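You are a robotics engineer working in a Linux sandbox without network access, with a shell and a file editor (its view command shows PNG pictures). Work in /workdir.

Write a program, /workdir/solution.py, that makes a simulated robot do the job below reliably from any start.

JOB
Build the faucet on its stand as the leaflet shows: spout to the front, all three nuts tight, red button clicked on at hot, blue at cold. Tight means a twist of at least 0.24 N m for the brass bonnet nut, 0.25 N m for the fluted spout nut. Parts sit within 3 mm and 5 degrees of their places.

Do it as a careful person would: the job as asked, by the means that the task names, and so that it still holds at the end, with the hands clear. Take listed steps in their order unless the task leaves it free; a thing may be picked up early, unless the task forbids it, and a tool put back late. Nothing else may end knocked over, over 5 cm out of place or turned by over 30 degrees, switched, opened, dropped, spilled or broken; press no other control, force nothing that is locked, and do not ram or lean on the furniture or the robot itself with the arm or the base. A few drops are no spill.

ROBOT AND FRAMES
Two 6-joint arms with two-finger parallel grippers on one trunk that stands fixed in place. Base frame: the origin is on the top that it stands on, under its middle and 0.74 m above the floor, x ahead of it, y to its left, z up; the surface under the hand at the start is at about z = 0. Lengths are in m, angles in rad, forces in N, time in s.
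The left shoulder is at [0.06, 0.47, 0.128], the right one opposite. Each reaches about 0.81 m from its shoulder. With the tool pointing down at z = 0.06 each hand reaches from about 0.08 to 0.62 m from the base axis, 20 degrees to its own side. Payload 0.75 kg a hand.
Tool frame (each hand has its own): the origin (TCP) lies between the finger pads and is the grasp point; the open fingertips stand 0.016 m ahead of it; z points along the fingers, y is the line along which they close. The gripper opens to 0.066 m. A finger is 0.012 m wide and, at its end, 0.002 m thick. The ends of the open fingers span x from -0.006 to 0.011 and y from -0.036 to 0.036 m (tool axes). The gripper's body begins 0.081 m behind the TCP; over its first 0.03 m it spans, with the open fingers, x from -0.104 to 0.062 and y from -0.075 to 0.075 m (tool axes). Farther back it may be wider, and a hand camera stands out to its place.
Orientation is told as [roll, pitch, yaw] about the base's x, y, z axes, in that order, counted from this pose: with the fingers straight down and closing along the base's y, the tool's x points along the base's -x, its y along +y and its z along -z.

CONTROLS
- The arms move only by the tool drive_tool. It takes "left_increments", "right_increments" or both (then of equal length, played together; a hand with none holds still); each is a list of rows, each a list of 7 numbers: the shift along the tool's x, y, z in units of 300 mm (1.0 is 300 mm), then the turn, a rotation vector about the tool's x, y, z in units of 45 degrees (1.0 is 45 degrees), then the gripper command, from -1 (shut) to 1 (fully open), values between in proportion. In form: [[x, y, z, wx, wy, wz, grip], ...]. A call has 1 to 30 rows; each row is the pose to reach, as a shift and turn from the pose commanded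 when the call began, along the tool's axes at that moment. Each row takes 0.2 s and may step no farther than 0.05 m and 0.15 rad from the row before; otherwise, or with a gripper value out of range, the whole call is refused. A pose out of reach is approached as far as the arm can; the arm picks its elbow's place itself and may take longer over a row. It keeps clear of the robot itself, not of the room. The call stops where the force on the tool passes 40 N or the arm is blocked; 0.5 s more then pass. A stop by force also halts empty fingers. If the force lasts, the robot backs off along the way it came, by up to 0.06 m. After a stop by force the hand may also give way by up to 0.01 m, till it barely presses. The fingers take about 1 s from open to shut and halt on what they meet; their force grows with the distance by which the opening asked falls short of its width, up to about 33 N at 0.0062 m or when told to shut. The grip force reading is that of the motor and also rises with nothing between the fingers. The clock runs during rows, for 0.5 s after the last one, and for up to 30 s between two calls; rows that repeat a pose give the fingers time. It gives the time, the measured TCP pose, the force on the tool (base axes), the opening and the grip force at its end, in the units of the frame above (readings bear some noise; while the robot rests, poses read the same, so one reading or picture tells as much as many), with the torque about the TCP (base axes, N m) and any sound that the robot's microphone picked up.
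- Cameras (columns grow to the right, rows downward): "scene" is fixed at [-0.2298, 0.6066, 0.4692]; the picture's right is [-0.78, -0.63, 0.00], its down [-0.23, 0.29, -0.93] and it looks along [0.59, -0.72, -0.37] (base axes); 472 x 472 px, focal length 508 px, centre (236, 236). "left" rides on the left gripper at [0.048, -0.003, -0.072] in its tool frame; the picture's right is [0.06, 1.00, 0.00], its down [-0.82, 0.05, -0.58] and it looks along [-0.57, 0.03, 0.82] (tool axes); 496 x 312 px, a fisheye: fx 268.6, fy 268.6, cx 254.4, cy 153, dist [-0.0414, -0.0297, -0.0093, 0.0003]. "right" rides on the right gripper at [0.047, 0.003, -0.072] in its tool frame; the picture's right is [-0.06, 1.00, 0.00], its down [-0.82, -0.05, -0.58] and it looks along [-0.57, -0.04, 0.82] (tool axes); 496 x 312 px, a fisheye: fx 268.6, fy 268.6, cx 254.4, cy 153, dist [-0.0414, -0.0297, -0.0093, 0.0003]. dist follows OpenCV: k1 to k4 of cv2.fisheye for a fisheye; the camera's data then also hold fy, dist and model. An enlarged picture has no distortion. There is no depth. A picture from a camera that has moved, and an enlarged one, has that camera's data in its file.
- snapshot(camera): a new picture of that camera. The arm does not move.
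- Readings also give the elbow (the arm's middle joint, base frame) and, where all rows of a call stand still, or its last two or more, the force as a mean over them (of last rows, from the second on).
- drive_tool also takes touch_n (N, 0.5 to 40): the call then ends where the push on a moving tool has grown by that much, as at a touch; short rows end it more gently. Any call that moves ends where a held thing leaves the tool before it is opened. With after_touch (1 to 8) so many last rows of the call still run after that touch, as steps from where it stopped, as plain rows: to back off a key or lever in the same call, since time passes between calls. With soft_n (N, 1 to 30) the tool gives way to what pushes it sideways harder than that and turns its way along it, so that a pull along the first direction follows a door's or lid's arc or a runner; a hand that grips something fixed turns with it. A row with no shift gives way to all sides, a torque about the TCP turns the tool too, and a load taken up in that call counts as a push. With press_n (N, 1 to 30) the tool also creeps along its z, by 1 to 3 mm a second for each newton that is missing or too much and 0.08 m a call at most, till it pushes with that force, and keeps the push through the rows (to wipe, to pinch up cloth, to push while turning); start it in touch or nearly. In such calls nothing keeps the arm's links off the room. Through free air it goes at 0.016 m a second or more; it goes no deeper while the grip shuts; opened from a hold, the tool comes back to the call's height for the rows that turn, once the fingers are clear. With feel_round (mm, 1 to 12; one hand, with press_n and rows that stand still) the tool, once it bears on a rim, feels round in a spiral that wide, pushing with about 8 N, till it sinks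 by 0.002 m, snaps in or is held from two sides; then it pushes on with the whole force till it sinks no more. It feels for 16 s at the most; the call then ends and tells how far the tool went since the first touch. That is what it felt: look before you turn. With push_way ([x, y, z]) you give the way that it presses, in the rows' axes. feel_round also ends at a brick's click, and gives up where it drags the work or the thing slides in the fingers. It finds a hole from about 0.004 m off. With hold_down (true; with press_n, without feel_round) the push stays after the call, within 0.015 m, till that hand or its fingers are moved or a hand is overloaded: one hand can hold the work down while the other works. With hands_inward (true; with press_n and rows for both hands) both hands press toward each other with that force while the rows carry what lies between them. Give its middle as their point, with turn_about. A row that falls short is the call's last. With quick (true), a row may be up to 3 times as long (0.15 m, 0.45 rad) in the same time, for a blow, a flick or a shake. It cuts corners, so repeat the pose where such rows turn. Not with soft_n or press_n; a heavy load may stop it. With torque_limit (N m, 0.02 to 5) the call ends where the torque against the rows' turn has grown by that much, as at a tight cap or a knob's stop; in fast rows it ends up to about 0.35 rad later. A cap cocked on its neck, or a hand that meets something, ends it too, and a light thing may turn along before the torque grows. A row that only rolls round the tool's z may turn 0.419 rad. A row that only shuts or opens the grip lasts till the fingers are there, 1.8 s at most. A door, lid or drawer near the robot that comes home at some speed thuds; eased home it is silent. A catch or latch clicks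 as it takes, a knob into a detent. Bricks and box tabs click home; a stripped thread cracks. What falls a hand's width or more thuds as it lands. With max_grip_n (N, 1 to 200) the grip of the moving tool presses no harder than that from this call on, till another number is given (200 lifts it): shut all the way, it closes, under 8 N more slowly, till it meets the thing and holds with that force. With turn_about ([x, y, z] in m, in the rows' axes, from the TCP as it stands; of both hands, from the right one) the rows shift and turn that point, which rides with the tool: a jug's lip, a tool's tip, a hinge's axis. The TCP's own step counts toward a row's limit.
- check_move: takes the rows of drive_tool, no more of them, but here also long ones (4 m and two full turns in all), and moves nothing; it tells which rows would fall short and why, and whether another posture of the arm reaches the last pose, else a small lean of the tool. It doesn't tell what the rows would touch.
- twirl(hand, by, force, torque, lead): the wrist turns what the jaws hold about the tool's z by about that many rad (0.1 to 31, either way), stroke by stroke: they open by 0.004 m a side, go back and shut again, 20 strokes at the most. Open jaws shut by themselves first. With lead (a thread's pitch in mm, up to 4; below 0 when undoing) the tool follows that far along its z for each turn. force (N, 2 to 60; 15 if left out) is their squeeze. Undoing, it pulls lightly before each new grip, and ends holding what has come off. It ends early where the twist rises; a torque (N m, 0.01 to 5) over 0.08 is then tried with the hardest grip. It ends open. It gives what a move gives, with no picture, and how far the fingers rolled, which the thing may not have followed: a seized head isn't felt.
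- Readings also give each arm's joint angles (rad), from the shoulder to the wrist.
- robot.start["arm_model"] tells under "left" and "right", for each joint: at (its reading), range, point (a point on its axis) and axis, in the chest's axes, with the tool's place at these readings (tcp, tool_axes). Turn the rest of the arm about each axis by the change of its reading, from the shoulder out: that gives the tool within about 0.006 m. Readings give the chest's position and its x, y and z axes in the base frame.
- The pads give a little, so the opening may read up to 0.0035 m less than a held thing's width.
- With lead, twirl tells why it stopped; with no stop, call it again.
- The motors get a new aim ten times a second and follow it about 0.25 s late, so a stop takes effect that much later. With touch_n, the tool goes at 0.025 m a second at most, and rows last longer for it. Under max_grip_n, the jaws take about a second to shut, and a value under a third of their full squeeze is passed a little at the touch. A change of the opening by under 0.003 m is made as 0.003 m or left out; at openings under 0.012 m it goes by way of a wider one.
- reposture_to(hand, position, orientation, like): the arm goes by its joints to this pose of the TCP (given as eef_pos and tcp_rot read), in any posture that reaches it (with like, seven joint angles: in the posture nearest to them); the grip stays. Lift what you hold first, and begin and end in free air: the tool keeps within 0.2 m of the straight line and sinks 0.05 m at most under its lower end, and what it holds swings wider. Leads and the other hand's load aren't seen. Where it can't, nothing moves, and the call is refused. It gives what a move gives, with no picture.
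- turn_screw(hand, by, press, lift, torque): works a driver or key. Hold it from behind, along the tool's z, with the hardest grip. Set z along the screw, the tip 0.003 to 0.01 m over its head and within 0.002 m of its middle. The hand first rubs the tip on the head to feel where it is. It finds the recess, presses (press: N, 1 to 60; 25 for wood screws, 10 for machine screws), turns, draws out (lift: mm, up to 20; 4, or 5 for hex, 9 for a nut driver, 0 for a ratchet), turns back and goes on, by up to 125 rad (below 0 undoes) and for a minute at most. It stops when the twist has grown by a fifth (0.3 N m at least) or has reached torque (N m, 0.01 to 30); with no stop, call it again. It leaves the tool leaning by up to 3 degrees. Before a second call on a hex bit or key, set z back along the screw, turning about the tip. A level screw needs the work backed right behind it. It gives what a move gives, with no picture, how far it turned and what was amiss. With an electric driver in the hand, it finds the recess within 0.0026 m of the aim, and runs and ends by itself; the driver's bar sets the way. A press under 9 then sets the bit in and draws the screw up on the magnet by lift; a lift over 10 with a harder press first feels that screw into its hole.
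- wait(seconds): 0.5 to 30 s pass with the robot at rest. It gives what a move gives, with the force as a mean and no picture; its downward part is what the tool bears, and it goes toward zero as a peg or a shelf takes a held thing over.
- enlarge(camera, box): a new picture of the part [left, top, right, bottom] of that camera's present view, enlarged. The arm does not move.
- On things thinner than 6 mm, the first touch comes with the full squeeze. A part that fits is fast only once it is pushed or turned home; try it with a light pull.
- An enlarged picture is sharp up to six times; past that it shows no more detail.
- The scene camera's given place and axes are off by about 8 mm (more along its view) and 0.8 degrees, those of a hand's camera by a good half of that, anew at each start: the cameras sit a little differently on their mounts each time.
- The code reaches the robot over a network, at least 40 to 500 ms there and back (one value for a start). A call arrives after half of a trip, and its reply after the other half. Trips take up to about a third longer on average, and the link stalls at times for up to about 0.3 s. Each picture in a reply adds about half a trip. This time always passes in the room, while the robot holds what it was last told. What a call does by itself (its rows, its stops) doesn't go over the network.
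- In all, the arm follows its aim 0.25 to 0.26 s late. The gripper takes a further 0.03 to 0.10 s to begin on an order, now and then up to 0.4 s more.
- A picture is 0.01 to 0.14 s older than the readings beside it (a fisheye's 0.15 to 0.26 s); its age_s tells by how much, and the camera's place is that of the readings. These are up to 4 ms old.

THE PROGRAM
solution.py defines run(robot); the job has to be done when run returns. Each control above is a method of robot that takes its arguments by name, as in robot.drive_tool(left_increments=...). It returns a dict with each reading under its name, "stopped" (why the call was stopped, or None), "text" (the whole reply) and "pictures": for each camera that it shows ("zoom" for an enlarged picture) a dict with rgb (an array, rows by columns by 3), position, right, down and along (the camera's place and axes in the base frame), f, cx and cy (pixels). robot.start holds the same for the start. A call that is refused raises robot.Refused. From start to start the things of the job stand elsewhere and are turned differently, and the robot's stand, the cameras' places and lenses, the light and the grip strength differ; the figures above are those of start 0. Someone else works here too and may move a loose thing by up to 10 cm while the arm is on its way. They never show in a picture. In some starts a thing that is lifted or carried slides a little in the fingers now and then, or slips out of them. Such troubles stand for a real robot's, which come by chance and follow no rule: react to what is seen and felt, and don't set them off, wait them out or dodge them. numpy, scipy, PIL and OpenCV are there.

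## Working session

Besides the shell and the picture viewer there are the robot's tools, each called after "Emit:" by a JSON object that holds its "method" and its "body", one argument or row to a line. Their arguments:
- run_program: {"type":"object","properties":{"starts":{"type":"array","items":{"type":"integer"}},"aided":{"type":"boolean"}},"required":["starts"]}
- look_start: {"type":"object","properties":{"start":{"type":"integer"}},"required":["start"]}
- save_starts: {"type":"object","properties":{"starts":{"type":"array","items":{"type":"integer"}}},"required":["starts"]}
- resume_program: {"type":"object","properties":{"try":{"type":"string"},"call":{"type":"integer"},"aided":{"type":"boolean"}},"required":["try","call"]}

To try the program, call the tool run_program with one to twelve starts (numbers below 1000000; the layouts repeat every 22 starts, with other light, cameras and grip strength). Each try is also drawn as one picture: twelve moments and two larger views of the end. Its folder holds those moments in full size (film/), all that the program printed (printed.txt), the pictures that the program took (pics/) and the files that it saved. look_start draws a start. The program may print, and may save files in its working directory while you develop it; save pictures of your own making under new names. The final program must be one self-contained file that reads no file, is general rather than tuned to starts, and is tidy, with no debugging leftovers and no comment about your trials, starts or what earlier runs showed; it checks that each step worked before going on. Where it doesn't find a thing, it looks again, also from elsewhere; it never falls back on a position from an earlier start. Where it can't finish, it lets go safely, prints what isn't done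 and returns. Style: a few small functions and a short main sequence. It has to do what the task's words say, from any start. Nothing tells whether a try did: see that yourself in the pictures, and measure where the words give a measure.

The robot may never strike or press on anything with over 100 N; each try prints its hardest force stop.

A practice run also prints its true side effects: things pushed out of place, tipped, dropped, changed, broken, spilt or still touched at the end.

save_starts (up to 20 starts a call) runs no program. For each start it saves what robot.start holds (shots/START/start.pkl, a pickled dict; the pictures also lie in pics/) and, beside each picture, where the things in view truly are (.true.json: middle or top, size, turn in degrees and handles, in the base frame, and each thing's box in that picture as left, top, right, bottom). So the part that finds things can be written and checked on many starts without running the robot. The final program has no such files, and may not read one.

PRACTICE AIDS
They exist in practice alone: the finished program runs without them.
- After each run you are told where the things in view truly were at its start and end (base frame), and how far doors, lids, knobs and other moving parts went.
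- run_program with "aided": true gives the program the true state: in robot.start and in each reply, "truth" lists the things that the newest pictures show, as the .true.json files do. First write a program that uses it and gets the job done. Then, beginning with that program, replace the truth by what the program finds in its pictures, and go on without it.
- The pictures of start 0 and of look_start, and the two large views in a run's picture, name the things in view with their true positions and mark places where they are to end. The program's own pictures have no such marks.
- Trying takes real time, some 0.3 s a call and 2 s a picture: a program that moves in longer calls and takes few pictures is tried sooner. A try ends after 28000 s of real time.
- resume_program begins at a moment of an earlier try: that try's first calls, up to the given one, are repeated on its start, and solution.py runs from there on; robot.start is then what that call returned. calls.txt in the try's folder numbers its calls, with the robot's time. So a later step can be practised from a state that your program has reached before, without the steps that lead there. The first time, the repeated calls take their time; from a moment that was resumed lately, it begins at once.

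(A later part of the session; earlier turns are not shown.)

```bash
cd /workdir; cat src/c_hand.py src/d_parts.py
```

```text
# ---------------------------------------------------------------- the arms

JOINTS = [0, 1, 3, 4, 5, 6]
OPEN = 66 * MM
WRIST, REACH = 0.2, 0.596
TOUCH = 13  # N: more than the joints' friction shows in the force
STIFFNESS = np.array([200, 200, 320, 90, 70, 14.0])
PLAY = np.array([3, 17, 6.8, 2.5, 3, 3.3]) / 1000
SAG = np.array([0, 21, 6, 0, 0, 0]) / 1000
# One finger, from its pad's face outward (tool axes): as two convex pieces, and the edge of its tip.
FINGER = np.array([[[-3.8, -0.4, 16.8], [7.6, -0.4, 16.8], [-3.8, 2.8, 16.8], [7.6, 2.8, 16.8],
                    [-11, -0.4, -25], [19, -0.4, -25], [-11, 22, -25], [19, 22, -25]],
                   [[-11, 2, -20], [19, 2, -20], [-11, 22, -20], [19, 22, -20],
                    [-14, 2, -58], [19, 2, -58], [-14, 50, -50], [19, 50, -45]]]) * MM
FINGERTIP = np.array([[7, 0, 16.3], [-3.2, 0, 16.3], [-6.7, 0, -5]]) * MM


@lru_cache(None)
def gripper(opening):
    """Points on the fingers, the gripper's body and the camera, in the tool's frame; the fingertips come first."""
    fingers = [(x, sign * (opening / MM / 2 + y), 16.5 - back) for back in range(0, 97, 6) for sign in (1, -1)
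               for x in np.linspace(max(-4 - 0.17 * back, -14), min(8 + 0.27 * back, 19), 5)
               for y in np.linspace(0, min(2.8 + 0.46 * back, 42), 3)]
    body = [(x, y, z) for x in np.linspace(-104, 62, 15) for y in np.linspace(-75, 75, 13) for z in (-81, -115)]
    camera = [(x, y, z) for x in (32, 45, 58, 70) for y in (-22, -7, 7, 22) for z in (-60, -85)]
    return np.array(fingers + body + camera) * MM


class Chain:
    """An arm's kinematics as the motors tell them, in the base frame."""

    def __init__(self, start, side):
        model, chest = start['arm_model'][side], pose(start['chest position'], np.array(start['chest axes']).T)
        self.zero, self.range = np.array(model['at'])[JOINTS], np.array(model['range'])[JOINTS]
        self.points = placed(chest, np.array(model['point'])[JOINTS])
        self.axes = unit(np.array(model['axis'])[JOINTS] @ chest[:3, :3].T)
        self.tool = chest @ pose(model['tcp'], Rotation.from_matrix(np.array(model['tool_axes']).T).as_matrix())

    def forward(self, angles):
        """The tool's pose and the Jacobian."""
        moved, points, axes = np.eye(4), [], []
        for point, axis, angle in zip(self.points, self.axes, angles - self.zero):
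            points.append(placed(moved, point))
            axes.append(moved[:3, :3] @ axis)
            rotation = turn(axis * angle)
            moved = moved @ pose(point - rotation @ point, rotation)
        tool = moved @ self.tool
        return tool, np.vstack([np.cross(axes, tool[:3, 3] - np.array(points)).T, np.transpose(axes)])

    def inverse(self, goal, angles, forward=None):
        """Joint angles for a pose, or None where it is out of reach."""
        for _ in range(40):
            tool, jacobian = (forward or self.forward)(angles)
            miss = gap(tool, goal)
            if abs(miss).max() < 2e-5:
                return angles if abs(angles[5]) < self.range[5, 1] else None
            step = np.linalg.solve(jacobian.T @ jacobian + 1e-6 * np.eye(6), jacobian.T @ miss)
            angles = angles + step * min(1, 0.4 / abs(step).max())
            angles = np.r_[np.clip(angles[:5], *self.range[:5].T), wrapped(angles[5])]
        return None


class Hand:
    """An arm with its gripper and camera. It works in the kit's frame and learns its own errors.

    The errors are: joint offsets (0-5), sag (6-7), the camera's mount (8-13), the base's place (14-17),
    the board's slide under the stand (18-20) and a rest (21-26) that holds only near where it was seen.
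    """

    SLIDE = np.array([0.5, 0.5, 1.5]) * MM
    REST = np.array([0.7, 0.7, 0.7, 2, 2, 1.5]) * MM

    def __init__(self, robot, side):
        self.robot, self.side, self.chain = robot, side, Chain(robot.start, side)
        self.outward = 1 if side == 'left' else -1
        self.seat = self.mount = invert(self.chain.tool) @ camera_pose(robot.start['pictures'][side])
        self.lens = robot.start['pictures'][side]
        self.kit = np.eye(4)
        self.errors = np.zeros(27)
        self.doubt = spread(0.03, 0.015, 0.015, 0.05, 0.02, 0.05, 0.03, 0.03, [0.004] * 3, [0.006] * 3,
                            0.03, 0.03, 0.002, 0.08, self.SLIDE, self.REST)
        self.angles = self.order = self.chain.zero
        self.bias, self.old_bias, self.lessons = np.zeros(6), np.zeros(6), 0
        self.opening, self.load, self.grip, self.snaps = OPEN, None, None, 0
        self.note(robot.start)

    # ---- where the hand is

    def base(self, errors):
        return slid(*errors[18:21]) @ upright(*errors[14:18]) @ invert(self.kit)

    def camera(self, errors=None, angles=None):
        errors, angles = self.errors if errors is None else errors, self.angles if angles is None else angles
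        forearm = 0.3 * np.cos(angles[1] + angles[2] - 1.37)
        sag = np.array([0, errors[6] * (0.306 * np.sin(angles[1] + 0.196) + forearm - 0.45), errors[7] * (forearm - 0.3), 0, 0, 0])
        tool = self.base(errors) @ self.chain.forward(angles + errors[:6] + sag)[0]
        return nudged(tool, errors[21:]) @ nudged(self.mount, errors[8:14])

    def true_forward(self, angles):
        axes = self.base(self.errors)[:3, :3]
        return self.camera(angles=angles) @ invert(self.seat), np.kron(np.eye(2), axes) @ self.chain.forward(angles)[1]

    @property
    def tool(self):
        return self.true_forward(self.angles)[0]

    def angles_for(self, goal, near=None):
        return self.chain.inverse(goal, self.angles if near is None else near, self.true_forward)

    @property
    def shoulder(self):
        return placed(self.base(self.errors), self.chain.points[1])

    def arm(self, tool):
        """From the shoulder to the wrist, for a pose of the tool."""
        return placed(tool, -WRIST * UP) - self.shoulder

    def within_reach(self, tool):
        """The pose, drawn in toward the shoulder if need be."""
        arm = self.arm(tool)
        excess = np.hypot(*arm[:2]) - np.sqrt(REACH ** 2 - arm[2] ** 2)
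        return pose(tool[:3, 3] - max(excess, 0) * unit(arm * [1, 1, 0]), tool[:3, :3])

    def above(self, goal):
        return self.tool[2, 3] - goal[2, 3]

    def note(self, reply):
        """Takes in the readings of a reply."""
        self.reply, side = reply, self.side
        self.width, self.force = reply[side + '_width'], np.array(reply[side + '_wrist_force'])
        self.twist = reply[side + '_moment'][2]
        rotation = Rotation.from_euler('xyz', reply[side + '_tcp_rot']).as_matrix() @ pointing(0)
        self.arrive(pose(reply[side + '_eef_pos'], rotation), np.array(reply[side + '_joint angles'])[JOINTS])

    def arrive(self, tool, near):
        """Follows the hand to a read pose; the farther it went, the less of the local rest holds."""
        angles = self.chain.inverse(tool, near)
        angles = near if angles is None else angles
        keep = np.ones(27)
        keep[21:] = np.exp(-np.linalg.norm((angles - self.angles) * [1, 1, 0.6, 1, 0.6, 0.3]) / 0.6)
        self.errors = self.errors * keep
        self.doubt = self.doubt * np.outer(keep, keep) + np.diag(np.r_[np.zeros(21), self.REST ** 2] * (1 - keep ** 2))
        self.angles = angles

    # ---- seeing

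    def fingers(self):
        """The fingers' pieces in the camera's frame."""
        to_camera = invert(self.seat)
        return [placed(to_camera, (piece + [0, self.width / 2, 0]) * [1, sign, 1]) for piece in FINGER for sign in (1, -1)]

    def picture(self, box, hidden=()):
        picture = self.robot.enlarge(camera=self.side, box=[float(edge) for edge in box])['pictures']['zoom']
        return View(picture, self.camera(), [*self.fingers(), *hidden])

    def close_up(self, points, margin=10 * MM):
        """An enlarged picture of the points, as far as they lie round the fingers."""
        camera, lens = self.camera(), self.lens
        local = (points - camera[:3, 3]) @ camera[:3, :3]
        matrix = np.array([[lens['f'], 0, lens['cx']], [0, lens['fy'], lens['cy']], [0, 0, 1]])
        pixels = cv2.fisheye.projectPoints(local[None], np.zeros(3), np.zeros(3), matrix, np.array(lens['dist']))[0][0]
        margin *= lens['f'] / np.linalg.norm(local, axis=1).min()
        return self.picture([*np.clip(pixels.min(0) - margin, (100, 0), (370, 270)), *np.clip(pixels.max(0) + margin, (140, 40), (410, 310))])

    def locate(self):
        """Finds where the hand truly is from the kit's edges in a wide picture; returns that, or None if they did not show."""
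        view = self.picture([60, 0, 450, 220], [placed(invert(self.seat), self.load.cloud())] if self.load else [])
        slide = self.errors[18:21]
        self.doubt[18:21, 18:21] += spread(self.SLIDE)

        def mismatch(errors):
            return np.r_[gap(view.camera, self.camera(errors)), errors[18:21] - slide]

        _, jacobian = slopes(lambda more: mismatch(self.errors + more), 27)
        for widening in (1, 9, 50):
            rest = spread([0.2 * MM] * 3, [0.001] * 3, [0] * 3) * widening
            step, information, share = fit(view, kit_outline, lambda more: nudged(view.camera, more[:6]),
                                           jacobian @ self.doubt @ jacobian.T * widening + rest,
                                           bent=lambda points, more: with_board_slid(points, slide + more[6:]))
            if share > 0.4:
                break
        else:
            log('  LOCATE FAILED %.2f' % share, keep(view, 'locate'))  #D
            return None
        if widening > 1 or np.linalg.norm(step[:3]) > 2.5 * MM or share < 0.55: log('   locate', widening, '%.2f' % share, mm(step[:6]))  #D
        self.doubt[21:, 21:] += rest[:6, :6]
        doubt = jacobian @ self.doubt @ jacobian.T
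        gain = self.doubt @ jacobian.T @ np.linalg.inv(doubt)
        self.doubt = self.doubt - gain @ (doubt - np.linalg.inv(np.linalg.inv(doubt) + information)) @ gain.T
        view.camera, slide = nudged(view.camera, step[:6]), slide + step[6:]
        for _ in range(3):
            self.errors = self.errors - gain @ mismatch(self.errors)
        return view

    def find_fingertips(self):
        """How well the open fingertips show, and how the camera sits by that."""
        view, guess = self.picture([120, 20, 390, 290]), nudged(self.mount, self.errors[8:14])
        view.clear[3:-3, 3:-3] = 1
        tips = [(FINGERTIP[::sign] + [0, self.width / 2, 0]) * [1, sign, 1] for sign in (1, -1)]
        outline = joined([(points, along, -0.6) for tip in tips for points, along in segments(tip, 0.5 * MM)])
        step, _, share = fit(view, lambda eye: outline, lambda more: nudged(guess, more), spread([2.5 * MM] * 3, 0.001, 0.001, 0.007))
        log('   tips %.2f' % share, mm(step))  #D
        return share, nudged(guess, step)

    # ---- moving

    def send(self, orders, **options):
        """Drives through joint orders; tells whether nothing stopped it."""
        queue, haste = [], 3 if 'quick' in options else 1
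        for before, order in zip([self.order, *orders], orders):
            step = gap(self.chain.forward(before)[0], self.chain.forward(order)[0])
            count = int(max(np.linalg.norm(step[:3]) / 0.044, np.linalg.norm(step[3:]) / 0.145) / haste) + 1
            queue += [before + (order - before) * (k + 1) / count for k in range(count)]
        for first in range(0, len(queue), 30):
            start, batch = invert(self.chain.forward(self.order)[0]), queue[first:first + 30]
            steps = [gap(np.eye(4), start @ self.chain.forward(order)[0]) for order in batch]
            rows = [[*map(float, step / ([0.3] * 3 + [np.pi / 4] * 3)), 2 * self.opening / OPEN - 1] for step in steps]
            self.note(self.robot.drive_tool(**{self.side + '_increments': rows}, **options))
            trace_call(self, batch)  #D
            self.order = batch[-1]
            self.snaps += 'snap' in self.reply['text'] or 'click' in self.reply['text']
            if self.old_bias is None and (self.reply['stopped'] or self.force[2] > 2 * TOUCH):
                self.old_bias = self.bias
            if self.reply['stopped']:
                self.order = self.angles
                return False
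        return True

    def restate(self):
        """Sets the commanded pose anew, in free air: at the start, after a stop and after a hard push it is known only roughly."""
        self.bias, self.old_bias = self.old_bias, None
        order = np.clip(self.angles + self.lead(self.angles), *self.chain.range.T)
        tool = self.chain.forward(order)[0]
        before = self.tool  #D
        with suppress(self.robot.Refused):
            self.note(self.robot.reposture_to(hand=self.side, position=tool[:3, 3].tolist(), like=np.insert(order, 2, 0).tolist(),
                                              orientation=Rotation.from_matrix(tool[:3, :3] @ pointing(0).T).as_euler('xyz').tolist()))
            self.order = order
        log('   restate', mm(gap(before, self.tool)), self.force, self.order is order)  #D

    def learn(self, angles, shares):
        """Makes up for a share of how far the hand has ended from joint angles, along and about each axis."""
        jacobian = self.chain.forward(angles)[1]
        self.bias = self.bias + np.linalg.solve(jacobian, shares * (jacobian @ (angles - self.angles)))

    def lead(self, angles, way=np.zeros(6), press=0):
        """How far the order has to run ahead of joints that turn that way while the hand presses down."""
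        lever = self.chain.forward(angles)[1][2]
        lead = self.bias - SAG + way * PLAY - press * lever / STIFFNESS
        lead[1] += (lever[1] + 0.4) * (0.035 - 0.027 * way[1])
        return lead

    def follow(self, path, press=None, way=np.zeros(6), **options):
        """Goes through joint angles. In free air (no press) it learns from how far it ends off."""
        orders, last = [], self.angles
        for angles in path:
            turning = abs(angles - last) > 5e-4
            way, last = np.where(turning, np.sign(angles - last), way), np.where(turning, angles, last)
            orders.append(np.clip(last + self.lead(last, way, press or 0), *self.chain.range.T))
        done = self.send([(self.order + orders[0]) / 2, *orders, orders[-1]], **options)
        if done and press is None and self.force[2] < TOUCH:
            self.lessons += 1
            self.learn(last, np.maximum([0.3, 0.3, 0.5, 0.5, 0.5, 0.3], 1 / self.lessons))
        return done

    def path(self, goals, pace):
        """Joint angles along straight lines through the poses."""
        start, path = self.tool, [self.angles]
        for goal in goals:
            step = gap(start, goal)
            count = int(max(np.linalg.norm(step[:3]) / pace, np.linalg.norm(step[3:]) / 0.11)) + 1
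            for k in range(count):
                path.append(self.angles_for(nudged(start, step * (k + 1) / count), path[-1]))
                if path[-1] is None:
                    raise Trouble('a place is out of reach')
            start = goal
        return path[1:]

    def move(self, *goals, pace=30 * MM, press=None):
        if not self.follow(self.path(goals, pace), press):
            raise Trouble(f'the {self.side} hand was stopped: {self.reply["stopped"]}')

    def settle(self, goal, slack):
        """Goes to a pose gently, and again while it ends too high or more than slack to the side; a touch from below ends it."""
        trace = []  #D
        for _ in range(8):
            self.move(goal, pace=4 * MM)
            trace.append('%.1f/%.1f' % (np.linalg.norm(gap(goal, self.tool)[:2]) / MM, self.above(goal) / MM))  #D
            if self.force[2] > TOUCH or self.above(goal) < 0.8 * MM and np.linalg.norm(gap(goal, self.tool)[:2]) < slack:
                break
        log('   settle', *trace)  #D

    def inch(self, aim, most, way=1, clear=np.inf):
        """Steps down (or up) to just past aim, or until most newtons move the hand no farther.

        Down to the height clear above aim it is free, and steers for the line through aim.
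        """
        push, snaps, step = 0, self.snaps, 3 * MM
        trace = []  #D
        while push <= most and way * self.above(aim) > -2 * MM and self.snaps == snaps:
            height = self.above(aim)
            angles = self.path([raised(aim, height - way * step)], 1)[-1]
            order = angles + self.lead(angles, way * self.downward(), way * push)
            if not self.send([(self.order + order) / 2, order]):
                self.check_stop()
                break
            if self.above(aim) > clear:
                self.learn(angles, np.array([0.4, 0.4, 0, 0, 0, 0]))
            gone = way * (height - self.above(aim))
            trace.append('%.1f/%.0f' % (self.above(aim) / MM, self.force[2]) + ('~%.1f' % (np.linalg.norm(gap(aim, self.tool)[:2]) / MM)) * int(clear < 1))  #D
            push = max(0, push + 4 * (gone < step / 2) - 2 * (gone > 1.5 * step))
            if self.force[2] > 32 and gone < 0.6 * MM:
                break
        if trace: log('   sink' if way > 0 else '   up', most, ' '.join(trace if len(trace) < 8 else trace[:2] + ['..'] + trace[-4:]), mm(gap(aim, self.tool))[:2])  #D

    def check_stop(self):
        """A stop by force is no trouble while pressing; any other is."""
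        if 'force' not in self.reply['stopped']:
            raise Trouble(f'the {self.side} hand was stopped: {self.reply["stopped"]}')

    def rise(self, height, pace=5 * MM):
        self.move(self.within_reach(raised(self.tool, height)), pace=pace, press=0)

    def jaws(self, opening):
        self.opening = opening
        self.send([self.order])
        self.send([self.order] * 2)

    def holding(self):
        """Whether the fingers are as far apart as their grip on the load should leave them."""
        return abs(self.width - self.opening) > MM and abs(self.width / MM - self.grip.width) < self.grip.give

    def downward(self):
        """The way that the joints turn when the hand sinks."""
        return np.clip(2 * np.linalg.solve(self.true_forward(self.angles)[1], [0, 0, -1, 0, 0, 0]), -1, 1)


# ---------------------------------------------------------------- the kinds of part
# A colour is a list of ranges of log(R/G), log(B/G) and log(G), in hundredths, against the board's wood.

CHROME = [((-32, 10, -90), (12, 46, 90))]
BRASS = [((-12, -150, -90), (30, -22, 90)), ((-26, 12, 10), (0, 42, 90))]
WHITE = [((-28, 8, 5), (0, 42, 90))]
BLACK = [((-32, -8, -250), (16, 55, -72))]
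BRICK = [((34, -6, -85), (72, 26, -15))]
GREEN = [((-110, -35, -100), (-45, 18, 45))]
RED = [((74, 12, -170), (160, 62, -40))]
BLUE = [((-110, 68, -110), (-46, 150, 10))]


@dataclass(frozen=True, eq=False)
class Grip:
    """How the fingers hold a part (mm and degrees, in the part's frame)."""
    low: float
    approach: float
    width: float
    release: float
    shut: float = 0
    give: float = 3
    along: float = 0
    aside: float = 0
    spins: tuple = tuple(range(0, 360, 15))
    pitches: tuple = (0, 4, -4, 8, -8, 12, -12, 17, -17, 22, -22)

    def tool(self, spin, pitch):
        """The tool's pose, with the fingertips' lower corner at the height low."""
        axes = pointing(spin * DEGREE, pitch * DEGREE)
        height = self.low + 4 * np.cos(pitch * DEGREE) + 5.5 * abs(np.sin(pitch * DEGREE))
        return pose((np.array([self.along, 0, height]) - axes @ [1.9, self.aside, 12]) * MM, axes)


@dataclass(frozen=True, eq=False)
class Kind:
    """A kind of part: how it looks and may lie about, and how the fingers fit it, press on its face, carry it and turn it."""
    name: str
    shape: Shape
    colour: list
    spots: np.ndarray
    clarity: float
    grip: Grip
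    face: Grip
    count: int = 1
    rests: tuple = (np.eye(4),)
    carry: Grip = None
    lever: Grip = None
    falls: tuple = ()
    droop: float = 0


def rests(yaws=(0,), pitch=0, height=0):
    """Poses in which a part may rest on a level top."""
    return tuple(pose(height * MM * UP, turn(yaw * DEGREE * UP) @ turn(pitch * DEGREE * LEFT)) for yaw in yaws)


def face(height, opening):
    """The fingertips set on a part's top, on both sides of what sticks out of it."""
    return Grip(height, opening, 0, opening + 9, pitches=(0, 4, 8, 12))


deck_plate = Kind('deck plate', PLATE, CHROME, np.array([(x, y, 12) for x in (-19, 19) for y in (-110, -40, 40, 110)]), 0.3,
                  Grip(1.5, 66, 55, 66, spins=(90, 270)), face(14, 31), rests=rests(np.arange(0, 180, 1.5)),
                  carry=Grip(2.5, 26, 14, 26, aside=21, spins=(90, 270)))
seal_ring = Kind('seal ring', RING, BLACK, circle(16.5, 4, 8), 0.3, Grip(-3, 52, 39, 50, shut=38.8, spins=tuple(range(0, 360, 30))),
                 face(4, 31), 2, rests() + rests(height=8))
FREE_RING = replace(seal_ring.grip, shut=37.4)
red_button = Kind('red button', BUTTON, RED, circle(4, 12), 0.35, Grip(3, 33, 19.6, 33), face(13.5, 0))
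blue_button = replace(red_button, name='blue button', colour=BLUE, clarity=0.25)
gasket = Kind('gasket', GASKET, BRICK, circle(8.5, 2.5), 0.3, Grip(-2, 37, 24, 36), face(2.5, 13), 2, rests() + rests(height=8.4))
diverter = Kind('diverter', DIVERTER, GREEN, np.outer([21, 25, 29, 33], UP), 0.15, Grip(24, 27, 11.5, 24), face(36, 0),
                rests=rests() + rests(range(0, 360, 10), 90, 6.5), carry=Grip(28, 17.5, 11.5, 20))
cartridge = Kind('cartridge', CARTRIDGE, WHITE, circle(8, 25), 0.25, Grip(30, 24, 7, 22), face(27, 13), 2,
                 falls=rests(range(0, 360, 6), 92, 12))
bonnet_nut = Kind('bonnet nut', BONNET, BRASS, circle(10, 22), 0.25, Grip(6, 46, 31, 46, spins=tuple(range(0, 360, 60))), face(22, 14), 2,
                  rests(range(0, 60, 10)))
dome = Kind('dome', DOME, CHROME, circle(13, 36), 0.35, Grip(10, 64, 49, 62), face(37.7, 14), 2)
between_arms = Grip(5, 38, 23, 35, give=4, spins=(45, 135, 225, 315))
handle = Kind('handle', HANDLE, CHROME, np.r_[circle(26, 14, 4), circle(17, 13, 4)], 0.18, between_arms, face(20, 12), 2,
              rests(range(0, 90, 6)), lever=between_arms)
spout = Kind('spout', SPOUT, CHROME, np.r_[circle(16, 42, 4), [(x, 0, z) for x, z in ((35, 24), (60, 30), (90, 45), (120, 60), (145, 64))]], 0.2,
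             Grip(32.5, 54, 39.6, 54, spins=(90, 270), pitches=(0, 4, -4, 8, -8)), face(42, 31),
             rests=sum((rests(range(0, 360, 2), pitch, pitch / 3) for pitch in (3, 7, 11, 15)), ()), droop=11,
             carry=Grip(17, 34, 15, 36, along=55, spins=(0, 180)), lever=Grip(38, 34, 15, 30, along=100, spins=(0, 180)))
spout_nut = Kind('spout nut', CAP, CHROME, circle(9, 27), 0.28, Grip(8, 52, 37, 50), face(29, 0))

# The kinds that are surest to be known come first.
KINDS = (deck_plate, seal_ring, red_button, blue_button, gasket, diverter, cartridge, bonnet_nut, dome, handle, spout, spout_nut)


@dataclass(eq=False)
class Part:
    kind: Kind
    place: np.ndarray

    def cloud(self):
        return placed(self.place, self.kind.shape.cloud)
```

```bash
cd /workdir; cat src/f_bench.py src/h_steps.py
```

```text
class Bench:
    """The two hands, and what they know of the things on the bench."""

    def __init__(self, robot):
        self.hands = Hand(robot, 'right'), Hand(robot, 'left')
        self.loose, self.fitted, self.clutter = [], [], np.zeros(X.shape)
        self.busy, self.near_post = None, False

    @property
    def snaps(self):
        return sum(hand.snaps for hand in self.hands)

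    def heights(self, without=None):
        clouds = [part.cloud() for part in self.loose + self.fitted if part is not without]
        return np.maximum.reduce([FLOOR, LEAFLET, relief(np.vstack([POSTS, *clouds]))])

    def top(self, place):
        """The height of a post with what is on it."""
        return self.heights()[np.hypot(X - place[0, 3], Y - place[1, 3]) < 15 * MM].max()

    def rooms(self, part):
        """What surely, and what may be in the way of the fingers that handle a part."""
        heights = self.heights(without=part) * (swollen(relief(POSTS), 10 * MM) == 0)
        return Room(heights), Room(np.maximum(heights, self.clutter * ~footprint(part, 6 * MM)))

    def nearest_hand(self, place):
        return min(self.hands, key=lambda hand: np.linalg.norm(place[:3, 3] - hand.shoulder))

    def park(self):
        if self.busy:
            self.travel(self.busy, pose([-0.05, 0.39 * self.busy.outward, 0.26], pointing(-0.5 * self.busy.outward)))
        self.busy = None

    def travel(self, hand, goal):
        """Takes a hand to a pose, over whatever lies between and with the other hand out of the way."""
        if self.busy is not hand:
            self.park()
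        self.busy, origin, goal = hand, hand.tool, hand.within_reach(goal)
        end, stretch = hand.angles_for(goal), gap(origin, goal)[:3]
        if end is None:
            raise Trouble('a place is out of reach')
        room = Room(np.maximum(np.maximum(self.heights(), self.clutter), 85 * MM))
        body = np.vstack([gripper(hand.opening), *([hand.load.cloud()] if hand.load else [])])
        shares = np.linspace(0, 1, 2 + int(max(np.linalg.norm(stretch) / 0.025, abs(end - hand.angles).max() / 0.1)))
        way = [pose(origin[:3, 3] + share * stretch, hand.true_forward(hand.angles + share * (end - hand.angles))[0][:3, :3])
               for share in shares]
        lifts = np.array([max(room.lift(placed(tool, body)), 0) + 12 * MM for tool in way])
        lifts = (lifts - 0.5 * abs(shares[:, None] - shares) * np.linalg.norm(stretch[:2])).max(1)
        way = [*map(raised, way, lifts), *(raised(goal, height * MM) for height in (12, 8, 5, 2.5, 0))]
        if hand.old_bias is not None:
            hand.rise(lifts[0] + 10 * MM, pace=20 * MM)
            hand.restate()
        hand.move(*map(hand.within_reach, way))

    def look_from(self, hand, x, y, z, inward, lean=0):
        """A located view from the hand's own side of the bench, or None."""
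        hand.opening = OPEN
        self.travel(hand, pose([x, y * hand.outward, z], pointing(-inward * hand.outward, lean)))
        return hand.locate()


# ---------------------------------------------------------------- getting to know the bench

def find_stand(bench):
    right, left = bench.hands
    right.restate()
    left.restate()
    left.move(pose([0.22, 0.33, 0.27], pointing(-0.5)))
    for x, y, yaw in ((0.33, -0.15, 0), (0.25, -0.1, 0), (0.3, -0.2, 0.5), (0.3, -0.05, -0.5)):
        right.move(pose([x, y, 0.28], pointing(yaw)))
        kit = find_kit(right.picture([20, 0, 490, 200]))
        if kit is not None:
            right.kit = left.kit = kit
            return
    raise Trouble('the stand is nowhere to be seen')


def calibrate(bench):
    """Lets each hand learn its errors from the kit, and where its fingertips are."""
    base = np.zeros(4)
    for hand in bench.hands:
        hand.errors[14:18], sightings = base, []
        views = [bench.look_from(hand, 0, *where) for where in ((0.2, 0.22, 0), (0.2, 0.22, 0.7), (0.28, 0.2, 1.5), (0.2, 0.17, 0.3, 0.35))]
        for where in ((0.28, 0.14, 0.5), (0.25, 0.16, -0.5), (0.25, 0.14, 1, 0.3), (0.22, 0.14, 0), (0.3, 0.17, 0.2)):
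            if sum(share > 0.75 for share, _ in sightings) < 2:
                views.append(bench.look_from(hand, 0, *where))
                sightings.append(hand.find_fingertips())
        share, hand.seat = max(sightings, key=lambda sighting: sighting[0])
        if share < 0.5 or sum(view is not None for view in views) < 3:
            raise Trouble(f'the {hand.side} hand cannot find its bearings')
        base = hand.errors[14:18]


VIEWPOINTS = ((0, 0.17, 0, 0), (0.03, 0.17, 1.2, 0.2), (0.02, 0.27, 1.57, 0), (0.02, 0.38, 1.57, 0), (0.08, 0.28, 0, 0.1),
              (-0.02, 0.27, -0.3, 0), (-0.12, 0.24, 0, 0))


def survey(bench, wanted):
    """Finds the parts that are still to be fitted; it looks again from elsewhere while the wanted kind is missing."""
    views = []
    for back, out in ((0, 0), (-0.07, -0.06), (0.03, 0.06)):
        for hand in sorted(bench.hands, key=lambda hand: hand is not bench.busy):
            views += [bench.look_from(hand, x + back, y + out, 0.19, inward, lean) for x, y, inward, lean in VIEWPOINTS]
        for view in filter(None, views[-14:]): keep(view, 'wide')  #D
        seen, bench.loose = Survey([view for view in views if view]), []
        free = (LEAFLET == 0) & (swollen(relief(POSTS), 2 * MM) == 0)
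        for kind in KINDS:
            missing = kind.count - sum(part.kind is kind for part in bench.fitted)
            for rests in (kind.rests, kind.falls):
                parts = seen.find(kind, rests, missing, free) if missing and rests else []
                bench.loose += parts
                missing -= len(parts)
        bench.clutter = seen.clutter()
        if any(part.kind is wanted for part in bench.loose):
            return
    raise Trouble(f'no {wanted.name} is to be seen')


# ---------------------------------------------------------------- planning

GRAZING = 100
STEEP = (45, -45, 52, -52, 60, -60, 67, -67, 80, -80, 90, -90)


@dataclass
class Carry:
    """A way to take a part to a goal; hold is the tool's pose in the part's frame."""
    hand: Hand
    part: Part
    grip: Grip
    hold: np.ndarray
    goal: np.ndarray


def effort(hand, tool, above, opening, rooms, easy_roll=1.3):
    """How awkward it is for a hand to come down by so much to a pose; infinite where it cannot."""
    arm = hand.arm(raised(tool, above))
    stretch = np.linalg.norm(arm)
    if stretch > 0.592 or np.hypot(*arm[:2]) < 0.17:
        return np.inf
    points = np.vstack([placed(tool, gripper(opening)), placed(raised(tool, above / 2), gripper(OPEN))])
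    sure, likely = (room.clearance(points) for room in rooms)
    roll, lean = wrapped(bearing(-tool[:, 0]) - bearing(arm)), np.pi - tilt(tool)
    costs = np.array([(12 - sure) / 4, (12 - likely) / 8, max(stretch - 0.56, 0) / 0.015, roll / easy_roll])
    return costs @ costs + lean / 0.12 + GRAZING * (sure < 0) if sure > -4 and lean < 1.2 else np.inf


def holds(part, grip):
    """Each way for the fingers to take the part where it lies, with how far the floor keeps them up."""
    for pitch in STEEP if tilt(part.place) > 1 else grip.pitches:
        for spin in grip.spins:
            tool = part.place @ grip.tool(spin, pitch)
            tips = placed(tool, gripper(grip.approach * MM)[:30])
            lift = max((KERBS[cells(tips)] + 0.8 * MM - tips[:, 2]).max(), 0)
            if abs(tool[2, 1]) < 0.25 and lift < 7 * MM:
                yield invert(part.place) @ raised(tool, lift), lift


def plan(bench, part, grip, goals, above, least=np.inf):
    """The least awkward way to bring a part down by so much to one of the goals (each with a cost), or None.

    A light grip closes across the arm's direction, where the hand is steadiest.
    """
    rooms, easy_roll = bench.rooms(part), 0.3 if grip.shut else 1.3
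    takes = [(effort(hand, part.place @ hold, 55 * MM, grip.approach * MM, rooms, easy_roll) + lift / (2 * MM), hand, hold)
             for hold, lift in holds(part, grip) for hand in bench.hands]
    best = None
    for take, hand, hold in sorted(takes, key=lambda option: option[0]):
        for extra, goal in goals:
            if take + extra >= least:
                break
            total = take + extra + effort(hand, raised(goal @ hold, 4 * MM), above, grip.release * MM, rooms)
            if total < least and all(hand.angles_for(place @ hold) is not None for place in (part.place, goal, raised(goal, above))):
                least, best = total, Carry(hand, part, grip, hold, goal)
    if best: log('  plan', part.kind.name, best.hand.side, '%.1f' % least, brieft(part.place @ best.hold), '->', brieft(best.goal @ best.hold))  #D
    return best


def come_over(bench, part, grip):
    """Brings the handiest hand over a part on its post; gives that hand and its pose in the part's frame."""
    rooms = bench.rooms(part)
    options = [(effort(hand, part.place @ hold, 25 * MM, grip.approach * MM, rooms)
                + (np.linalg.norm(gap(hand.tool, part.place @ hold)[3:]) if hand is bench.busy else 4), hand, hold)
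               for hold, _ in holds(part, grip) for hand in bench.hands]
    _, hand, hold = min(options, key=lambda option: option[0])
    tool, hand.opening = part.place @ hold, OPEN * 0.6
    bench.travel(hand, raised(tool, max(bench.top(part.place) + 26 * MM - tool[2, 3], 25 * MM)))
    hand.locate()
    hand.jaws(grip.approach * MM)
    hand.settle(hand.within_reach(raised(tool, hand.above(tool) - 5 * MM)), 0.8 * MM)
    return hand, hold


def free_places(bench, part, seat):
    """Where a part can be laid down, each place with what it costs to take it to its seat from there."""
    taken = (np.maximum(bench.heights(), bench.clutter) > FLOOR) | ON_STAND
    barred = (swollen(taken, 22 * MM) > 0) | (swollen(FLOOR, 12 * MM) + swollen(-FLOOR, 12 * MM) > 0)
    kind, hand, rooms, places = part.kind, bench.nearest_hand(seat), bench.rooms(part), []
    ways, tools = rests(range(0, 360, 30), kind.droop, kind.droop / 3), [kind.grip.tool(spin, 0) for spin in kind.grip.spins[::3] + kind.grip.spins[-1:]]
    if tilt(part.place) > 1:
        ways, tools = (kind.rests + kind.falls)[1::4], [kind.grip.tool(0, 52), kind.grip.tool(180, -52)]
    for spot in lattice(0.3, 0.015, BACK, LEFT):
        if -0.18 < spot[0] < 0.15 and not barred[cells(spot)]:
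            cost = None
            for rest in ways:
                goal = raised(pose(spot), FLOOR[cells(spot)]) @ rest
                if not barred[cells(placed(goal, kind.shape.cloud[::15]))].any():
                    if cost is None or not kind.shape.round or tilt(rest) > 1:
                        cost = min(effort(hand, raised(goal @ tool, 4 * MM), 55 * MM, kind.grip.approach * MM, rooms) for tool in tools)
                    places.append((cost + np.linalg.norm(gap(goal, seat)[:2]) / 0.04, goal))
    return sorted(places, key=lambda place: place[0])


# ---------------------------------------------------------------- the leaflet's steps

@dataclass(frozen=True)
class Step:
    """A part goes on the post at y. Heights are those of its foot (mm): it meets the post at rim, is carried down to stop
    or within slack of it, and pushed (N) to its seat, where it may click. A nut is then screwed down by its thread.
    A part that a nut will drag round is set ahead of its yaw."""
    kind: Kind
    y: float
    rim: float
    stop: float
    slack: float
    seat: float
    push: float = 4
    thread: float = 0
    clicks: bool = False
    yaws: tuple = tuple(range(0, 360, 15))
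    ahead: float = 0

    def place(self, height, yaw=0):
        return upright(0, self.y, height * MM, yaw * DEGREE)


STEPS = (Step(deck_plate, MIDDLE, 118, 42.5, 8, 42.5, yaws=(0, 180)),
         *(Step(cartridge, y, 76, 58, 6, 52, push=32) for y in (COLD, HOT)),
         *(Step(gasket, y, 123.3, 86, 15, 78.6, push=32) for y in (HOT, COLD)),
         *(Step(bonnet_nut, y, 104, 70, 8, 70, thread=7) for y in (COLD, HOT)),
         Step(diverter, MIDDLE, 118.5, 97, 8, 92),
         Step(seal_ring, MIDDLE, 119, 117.5, 4, 56),
         Step(spout, MIDDLE, 118.5, 60, 8, 60, yaws=(180,), ahead=8),
         Step(seal_ring, MIDDLE, 119, 117.5, 4, 102),
         Step(spout_nut, MIDDLE, 119, 112.3, 4, 112.3, thread=6.3),
         *(Step(dome, y, 89.5, 56, 8, 56) for y in (COLD, HOT)),
         *(Step(handle, y, 121.5, 94, 8, 94, push=12, yaws=(0, 90, 180, 270)) for y in (HOT, COLD)),
         Step(red_button, HOT, 122, 115.3, 3.5, 114, push=32, clicks=True),
         Step(blue_button, COLD, 122, 115.3, 3.5, 114, push=32, clicks=True))
MAY_TURN = {spout_nut: spout, handle: handle, blue_button: handle}


def headroom(bench, step):
    """How far above its stop a part has to come in over the post."""
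    return bench.top(step.place(0)) + (9 - step.stop) * MM


def fetch(bench, step):
    """Takes up a part for the step, by way of a free place where it lies askew or where one grip or one hand will not do."""
    if not any(part.kind is step.kind for part in bench.loose):
        survey(bench, step.kind)
    kind, seat, relaid = step.kind, step.place(step.seat), False
    part = min((part for part in bench.loose if part.kind is kind), key=lambda part: np.linalg.norm(gap(part.place, seat)[:2]))
    goals = [(0, step.place(step.stop, yaw + step.ahead)) for yaw in step.yaws]
    for attempt in range(8):
        askew, grip = not kind.droop and 0.05 < tilt(part.place) < 1, kind.grip
        if kind is seal_ring and (attempt > 2 or askew or part.place[2, 3] < BOARD_TOP + 4 * MM):
            grip = FREE_RING
        carry = None if askew else plan(bench, part, grip, goals, headroom(bench, step), np.inf if relaid else GRAZING)
        if carry and pick_up(bench, carry):
            return carry
        if not carry:
            relay = None if relaid and not askew else plan(bench, part, kind.carry or grip, free_places(bench, part, seat), 30 * MM)
            if not relay:
                raise Trouble(f'the {kind.name} cannot be reached')
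            if pick_up(bench, relay):
                part, relaid = lay_down(bench, relay.hand, relay.goal), True
    raise Trouble(f'the {kind.name} does not come along')


def put_on(bench, carry, step):
    """Sets the held part on its post; returns it as it was let go."""
    hand, above, bench.near_post = carry.hand, headroom(bench, step), True
    bench.travel(hand, raised(carry.goal, above) @ invert(hand.load.place))
    hand.locate()
    check_grip(hand, look=True)
    aim = carry.goal @ invert(hand.load.place)
    aim = nudged(aim, OFFSET)  #D
    hand.settle(raised(aim, above - 3 * MM), 0.6 * MM)
    lower(hand, find_way_on(hand, aim, (step.rim - step.stop) * MM), step.push, step.slack * MM)
    return let_go(hand)


def hangs_cocked(bench, step):
    """Whether a ring has caught on the top of its post; it then counts as loose."""
    ring = Part(seal_ring, step.place(112))
    hand, _ = come_over(bench, ring, seal_ring.grip)
    ring.place, clarity = sight(hand, ring, lattice(2 * MM, 0.5 * MM, BACK, LEFT), 0)
    if clarity > 0.8 and tilt(ring.place) > 20 * DEGREE:
        bench.loose.append(ring)
    return ring in bench.loose


def sits(bench, part, step, snaps):
    """Presses a part home; tells whether it is on its post at all. One that clicks is pressed until more than so many snaps were heard."""
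    if step.kind is seal_ring and hangs_cocked(bench, step):
        return False
    for spin in (0, 90, 45, 135):
        clicked = step.clicks and bench.snaps > snaps
        proud = press_on(bench, part, 4 if clicked else step.push, step.thread * MM, spin) / MM
        if proud < -1.9 - step.thread:
            return False
        if proud < 2 and (not step.clicks or bench.snaps > snaps or spin == 135):
            return True
    raise Trouble(f'the {part.kind.name} does not go home')


def mount(bench, part, step):
    """Fetches a part and brings it to its seat."""
    snaps = bench.snaps
    left = put_on(bench, fetch(bench, step), step).place
    part.place = step.place(step.seat, bearing(left[:, 0]) / DEGREE)
    if (step.stop > step.seat or abs(left[2, 3] - part.place[2, 3]) > 1.5 * MM) and not sits(bench, part, step, snaps):
        raise Trouble(f'the {part.kind.name} is not on its post')


def do_step(bench, step):
    """Fits one part; after a mishap it frees the hand, finds out where the part has got to, and goes on from there."""
    part, snaps, bench.near_post = Part(step.kind, step.place(step.seat, step.yaws[0])), bench.snaps, False
    for attempt in range(9):
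        try:
            if attempt:
                bench.near_post &= free_hand(bench) is None
                bench.loose = [other for other in bench.loose if other.kind is not step.kind]
            afresh = not (bench.near_post and sits(bench, part, step, snaps))
            if afresh:
                mount(bench, part, step)
            if step.thread:
                tighten(bench, part, (step.seat - step.thread) * MM, brisk=4 * afresh)
            bench.fitted.append(part)
            return
        except Trouble as trouble:
            print(f'{trouble}; trying again')
            log('  TROUBLE', trouble)  #D
    raise Trouble(f'the {step.kind.name} could not be fitted')


def set_straight(bench, part, step):
    """Turns a fitted part until it shows in line with the stand. A spout that is turned the way in which its nut comes undone
    is taken a little farther, and the nut is tightened again."""
    for _ in range(7):
        try:
            angle = skew(bench, part, step.yaws)
            if abs(angle) < min(2.8 * DEGREE, 3.5 * MM / part.kind.shape.size):
                return
            undoing = part.kind is spout and angle < 0
            swing(bench, part, undoing * 3 * DEGREE - angle)
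            if undoing:
                tighten(bench, bench.fitted[-1], bench.fitted[-1].place[2, 3])
        except Trouble as trouble:
            print(f'{trouble}; trying again')
            log('  TROUBLE', trouble)  #D
            open_hand(bench.busy)
    raise Trouble(f'the {part.kind.name} cannot be set straight')


def assemble(bench):
    find_stand(bench)
    calibrate(bench)
    for step in STEPS:
        checkpoint(bench, step)  #D
        do_step(bench, step)
        for part, earlier in zip(bench.fitted, STEPS):
            if part.kind is MAY_TURN.get(step.kind):
                set_straight(bench, part, earlier)


def run(robot):
    robot = Spy(robot)  #D
    bench = Bench(robot)
    try:
        assemble(bench)
        print('The faucet is built.')
    except (Trouble, robot.Refused) as trouble:
        print(f'Stopped: {trouble}. Not fitted:', ', '.join(step.kind.name for step in STEPS[len(bench.fitted):]) or 'nothing')
        with suppress(Trouble, robot.Refused):
            free_hand(bench)
    with suppress(Trouble, robot.Refused):
        bench.park()
```

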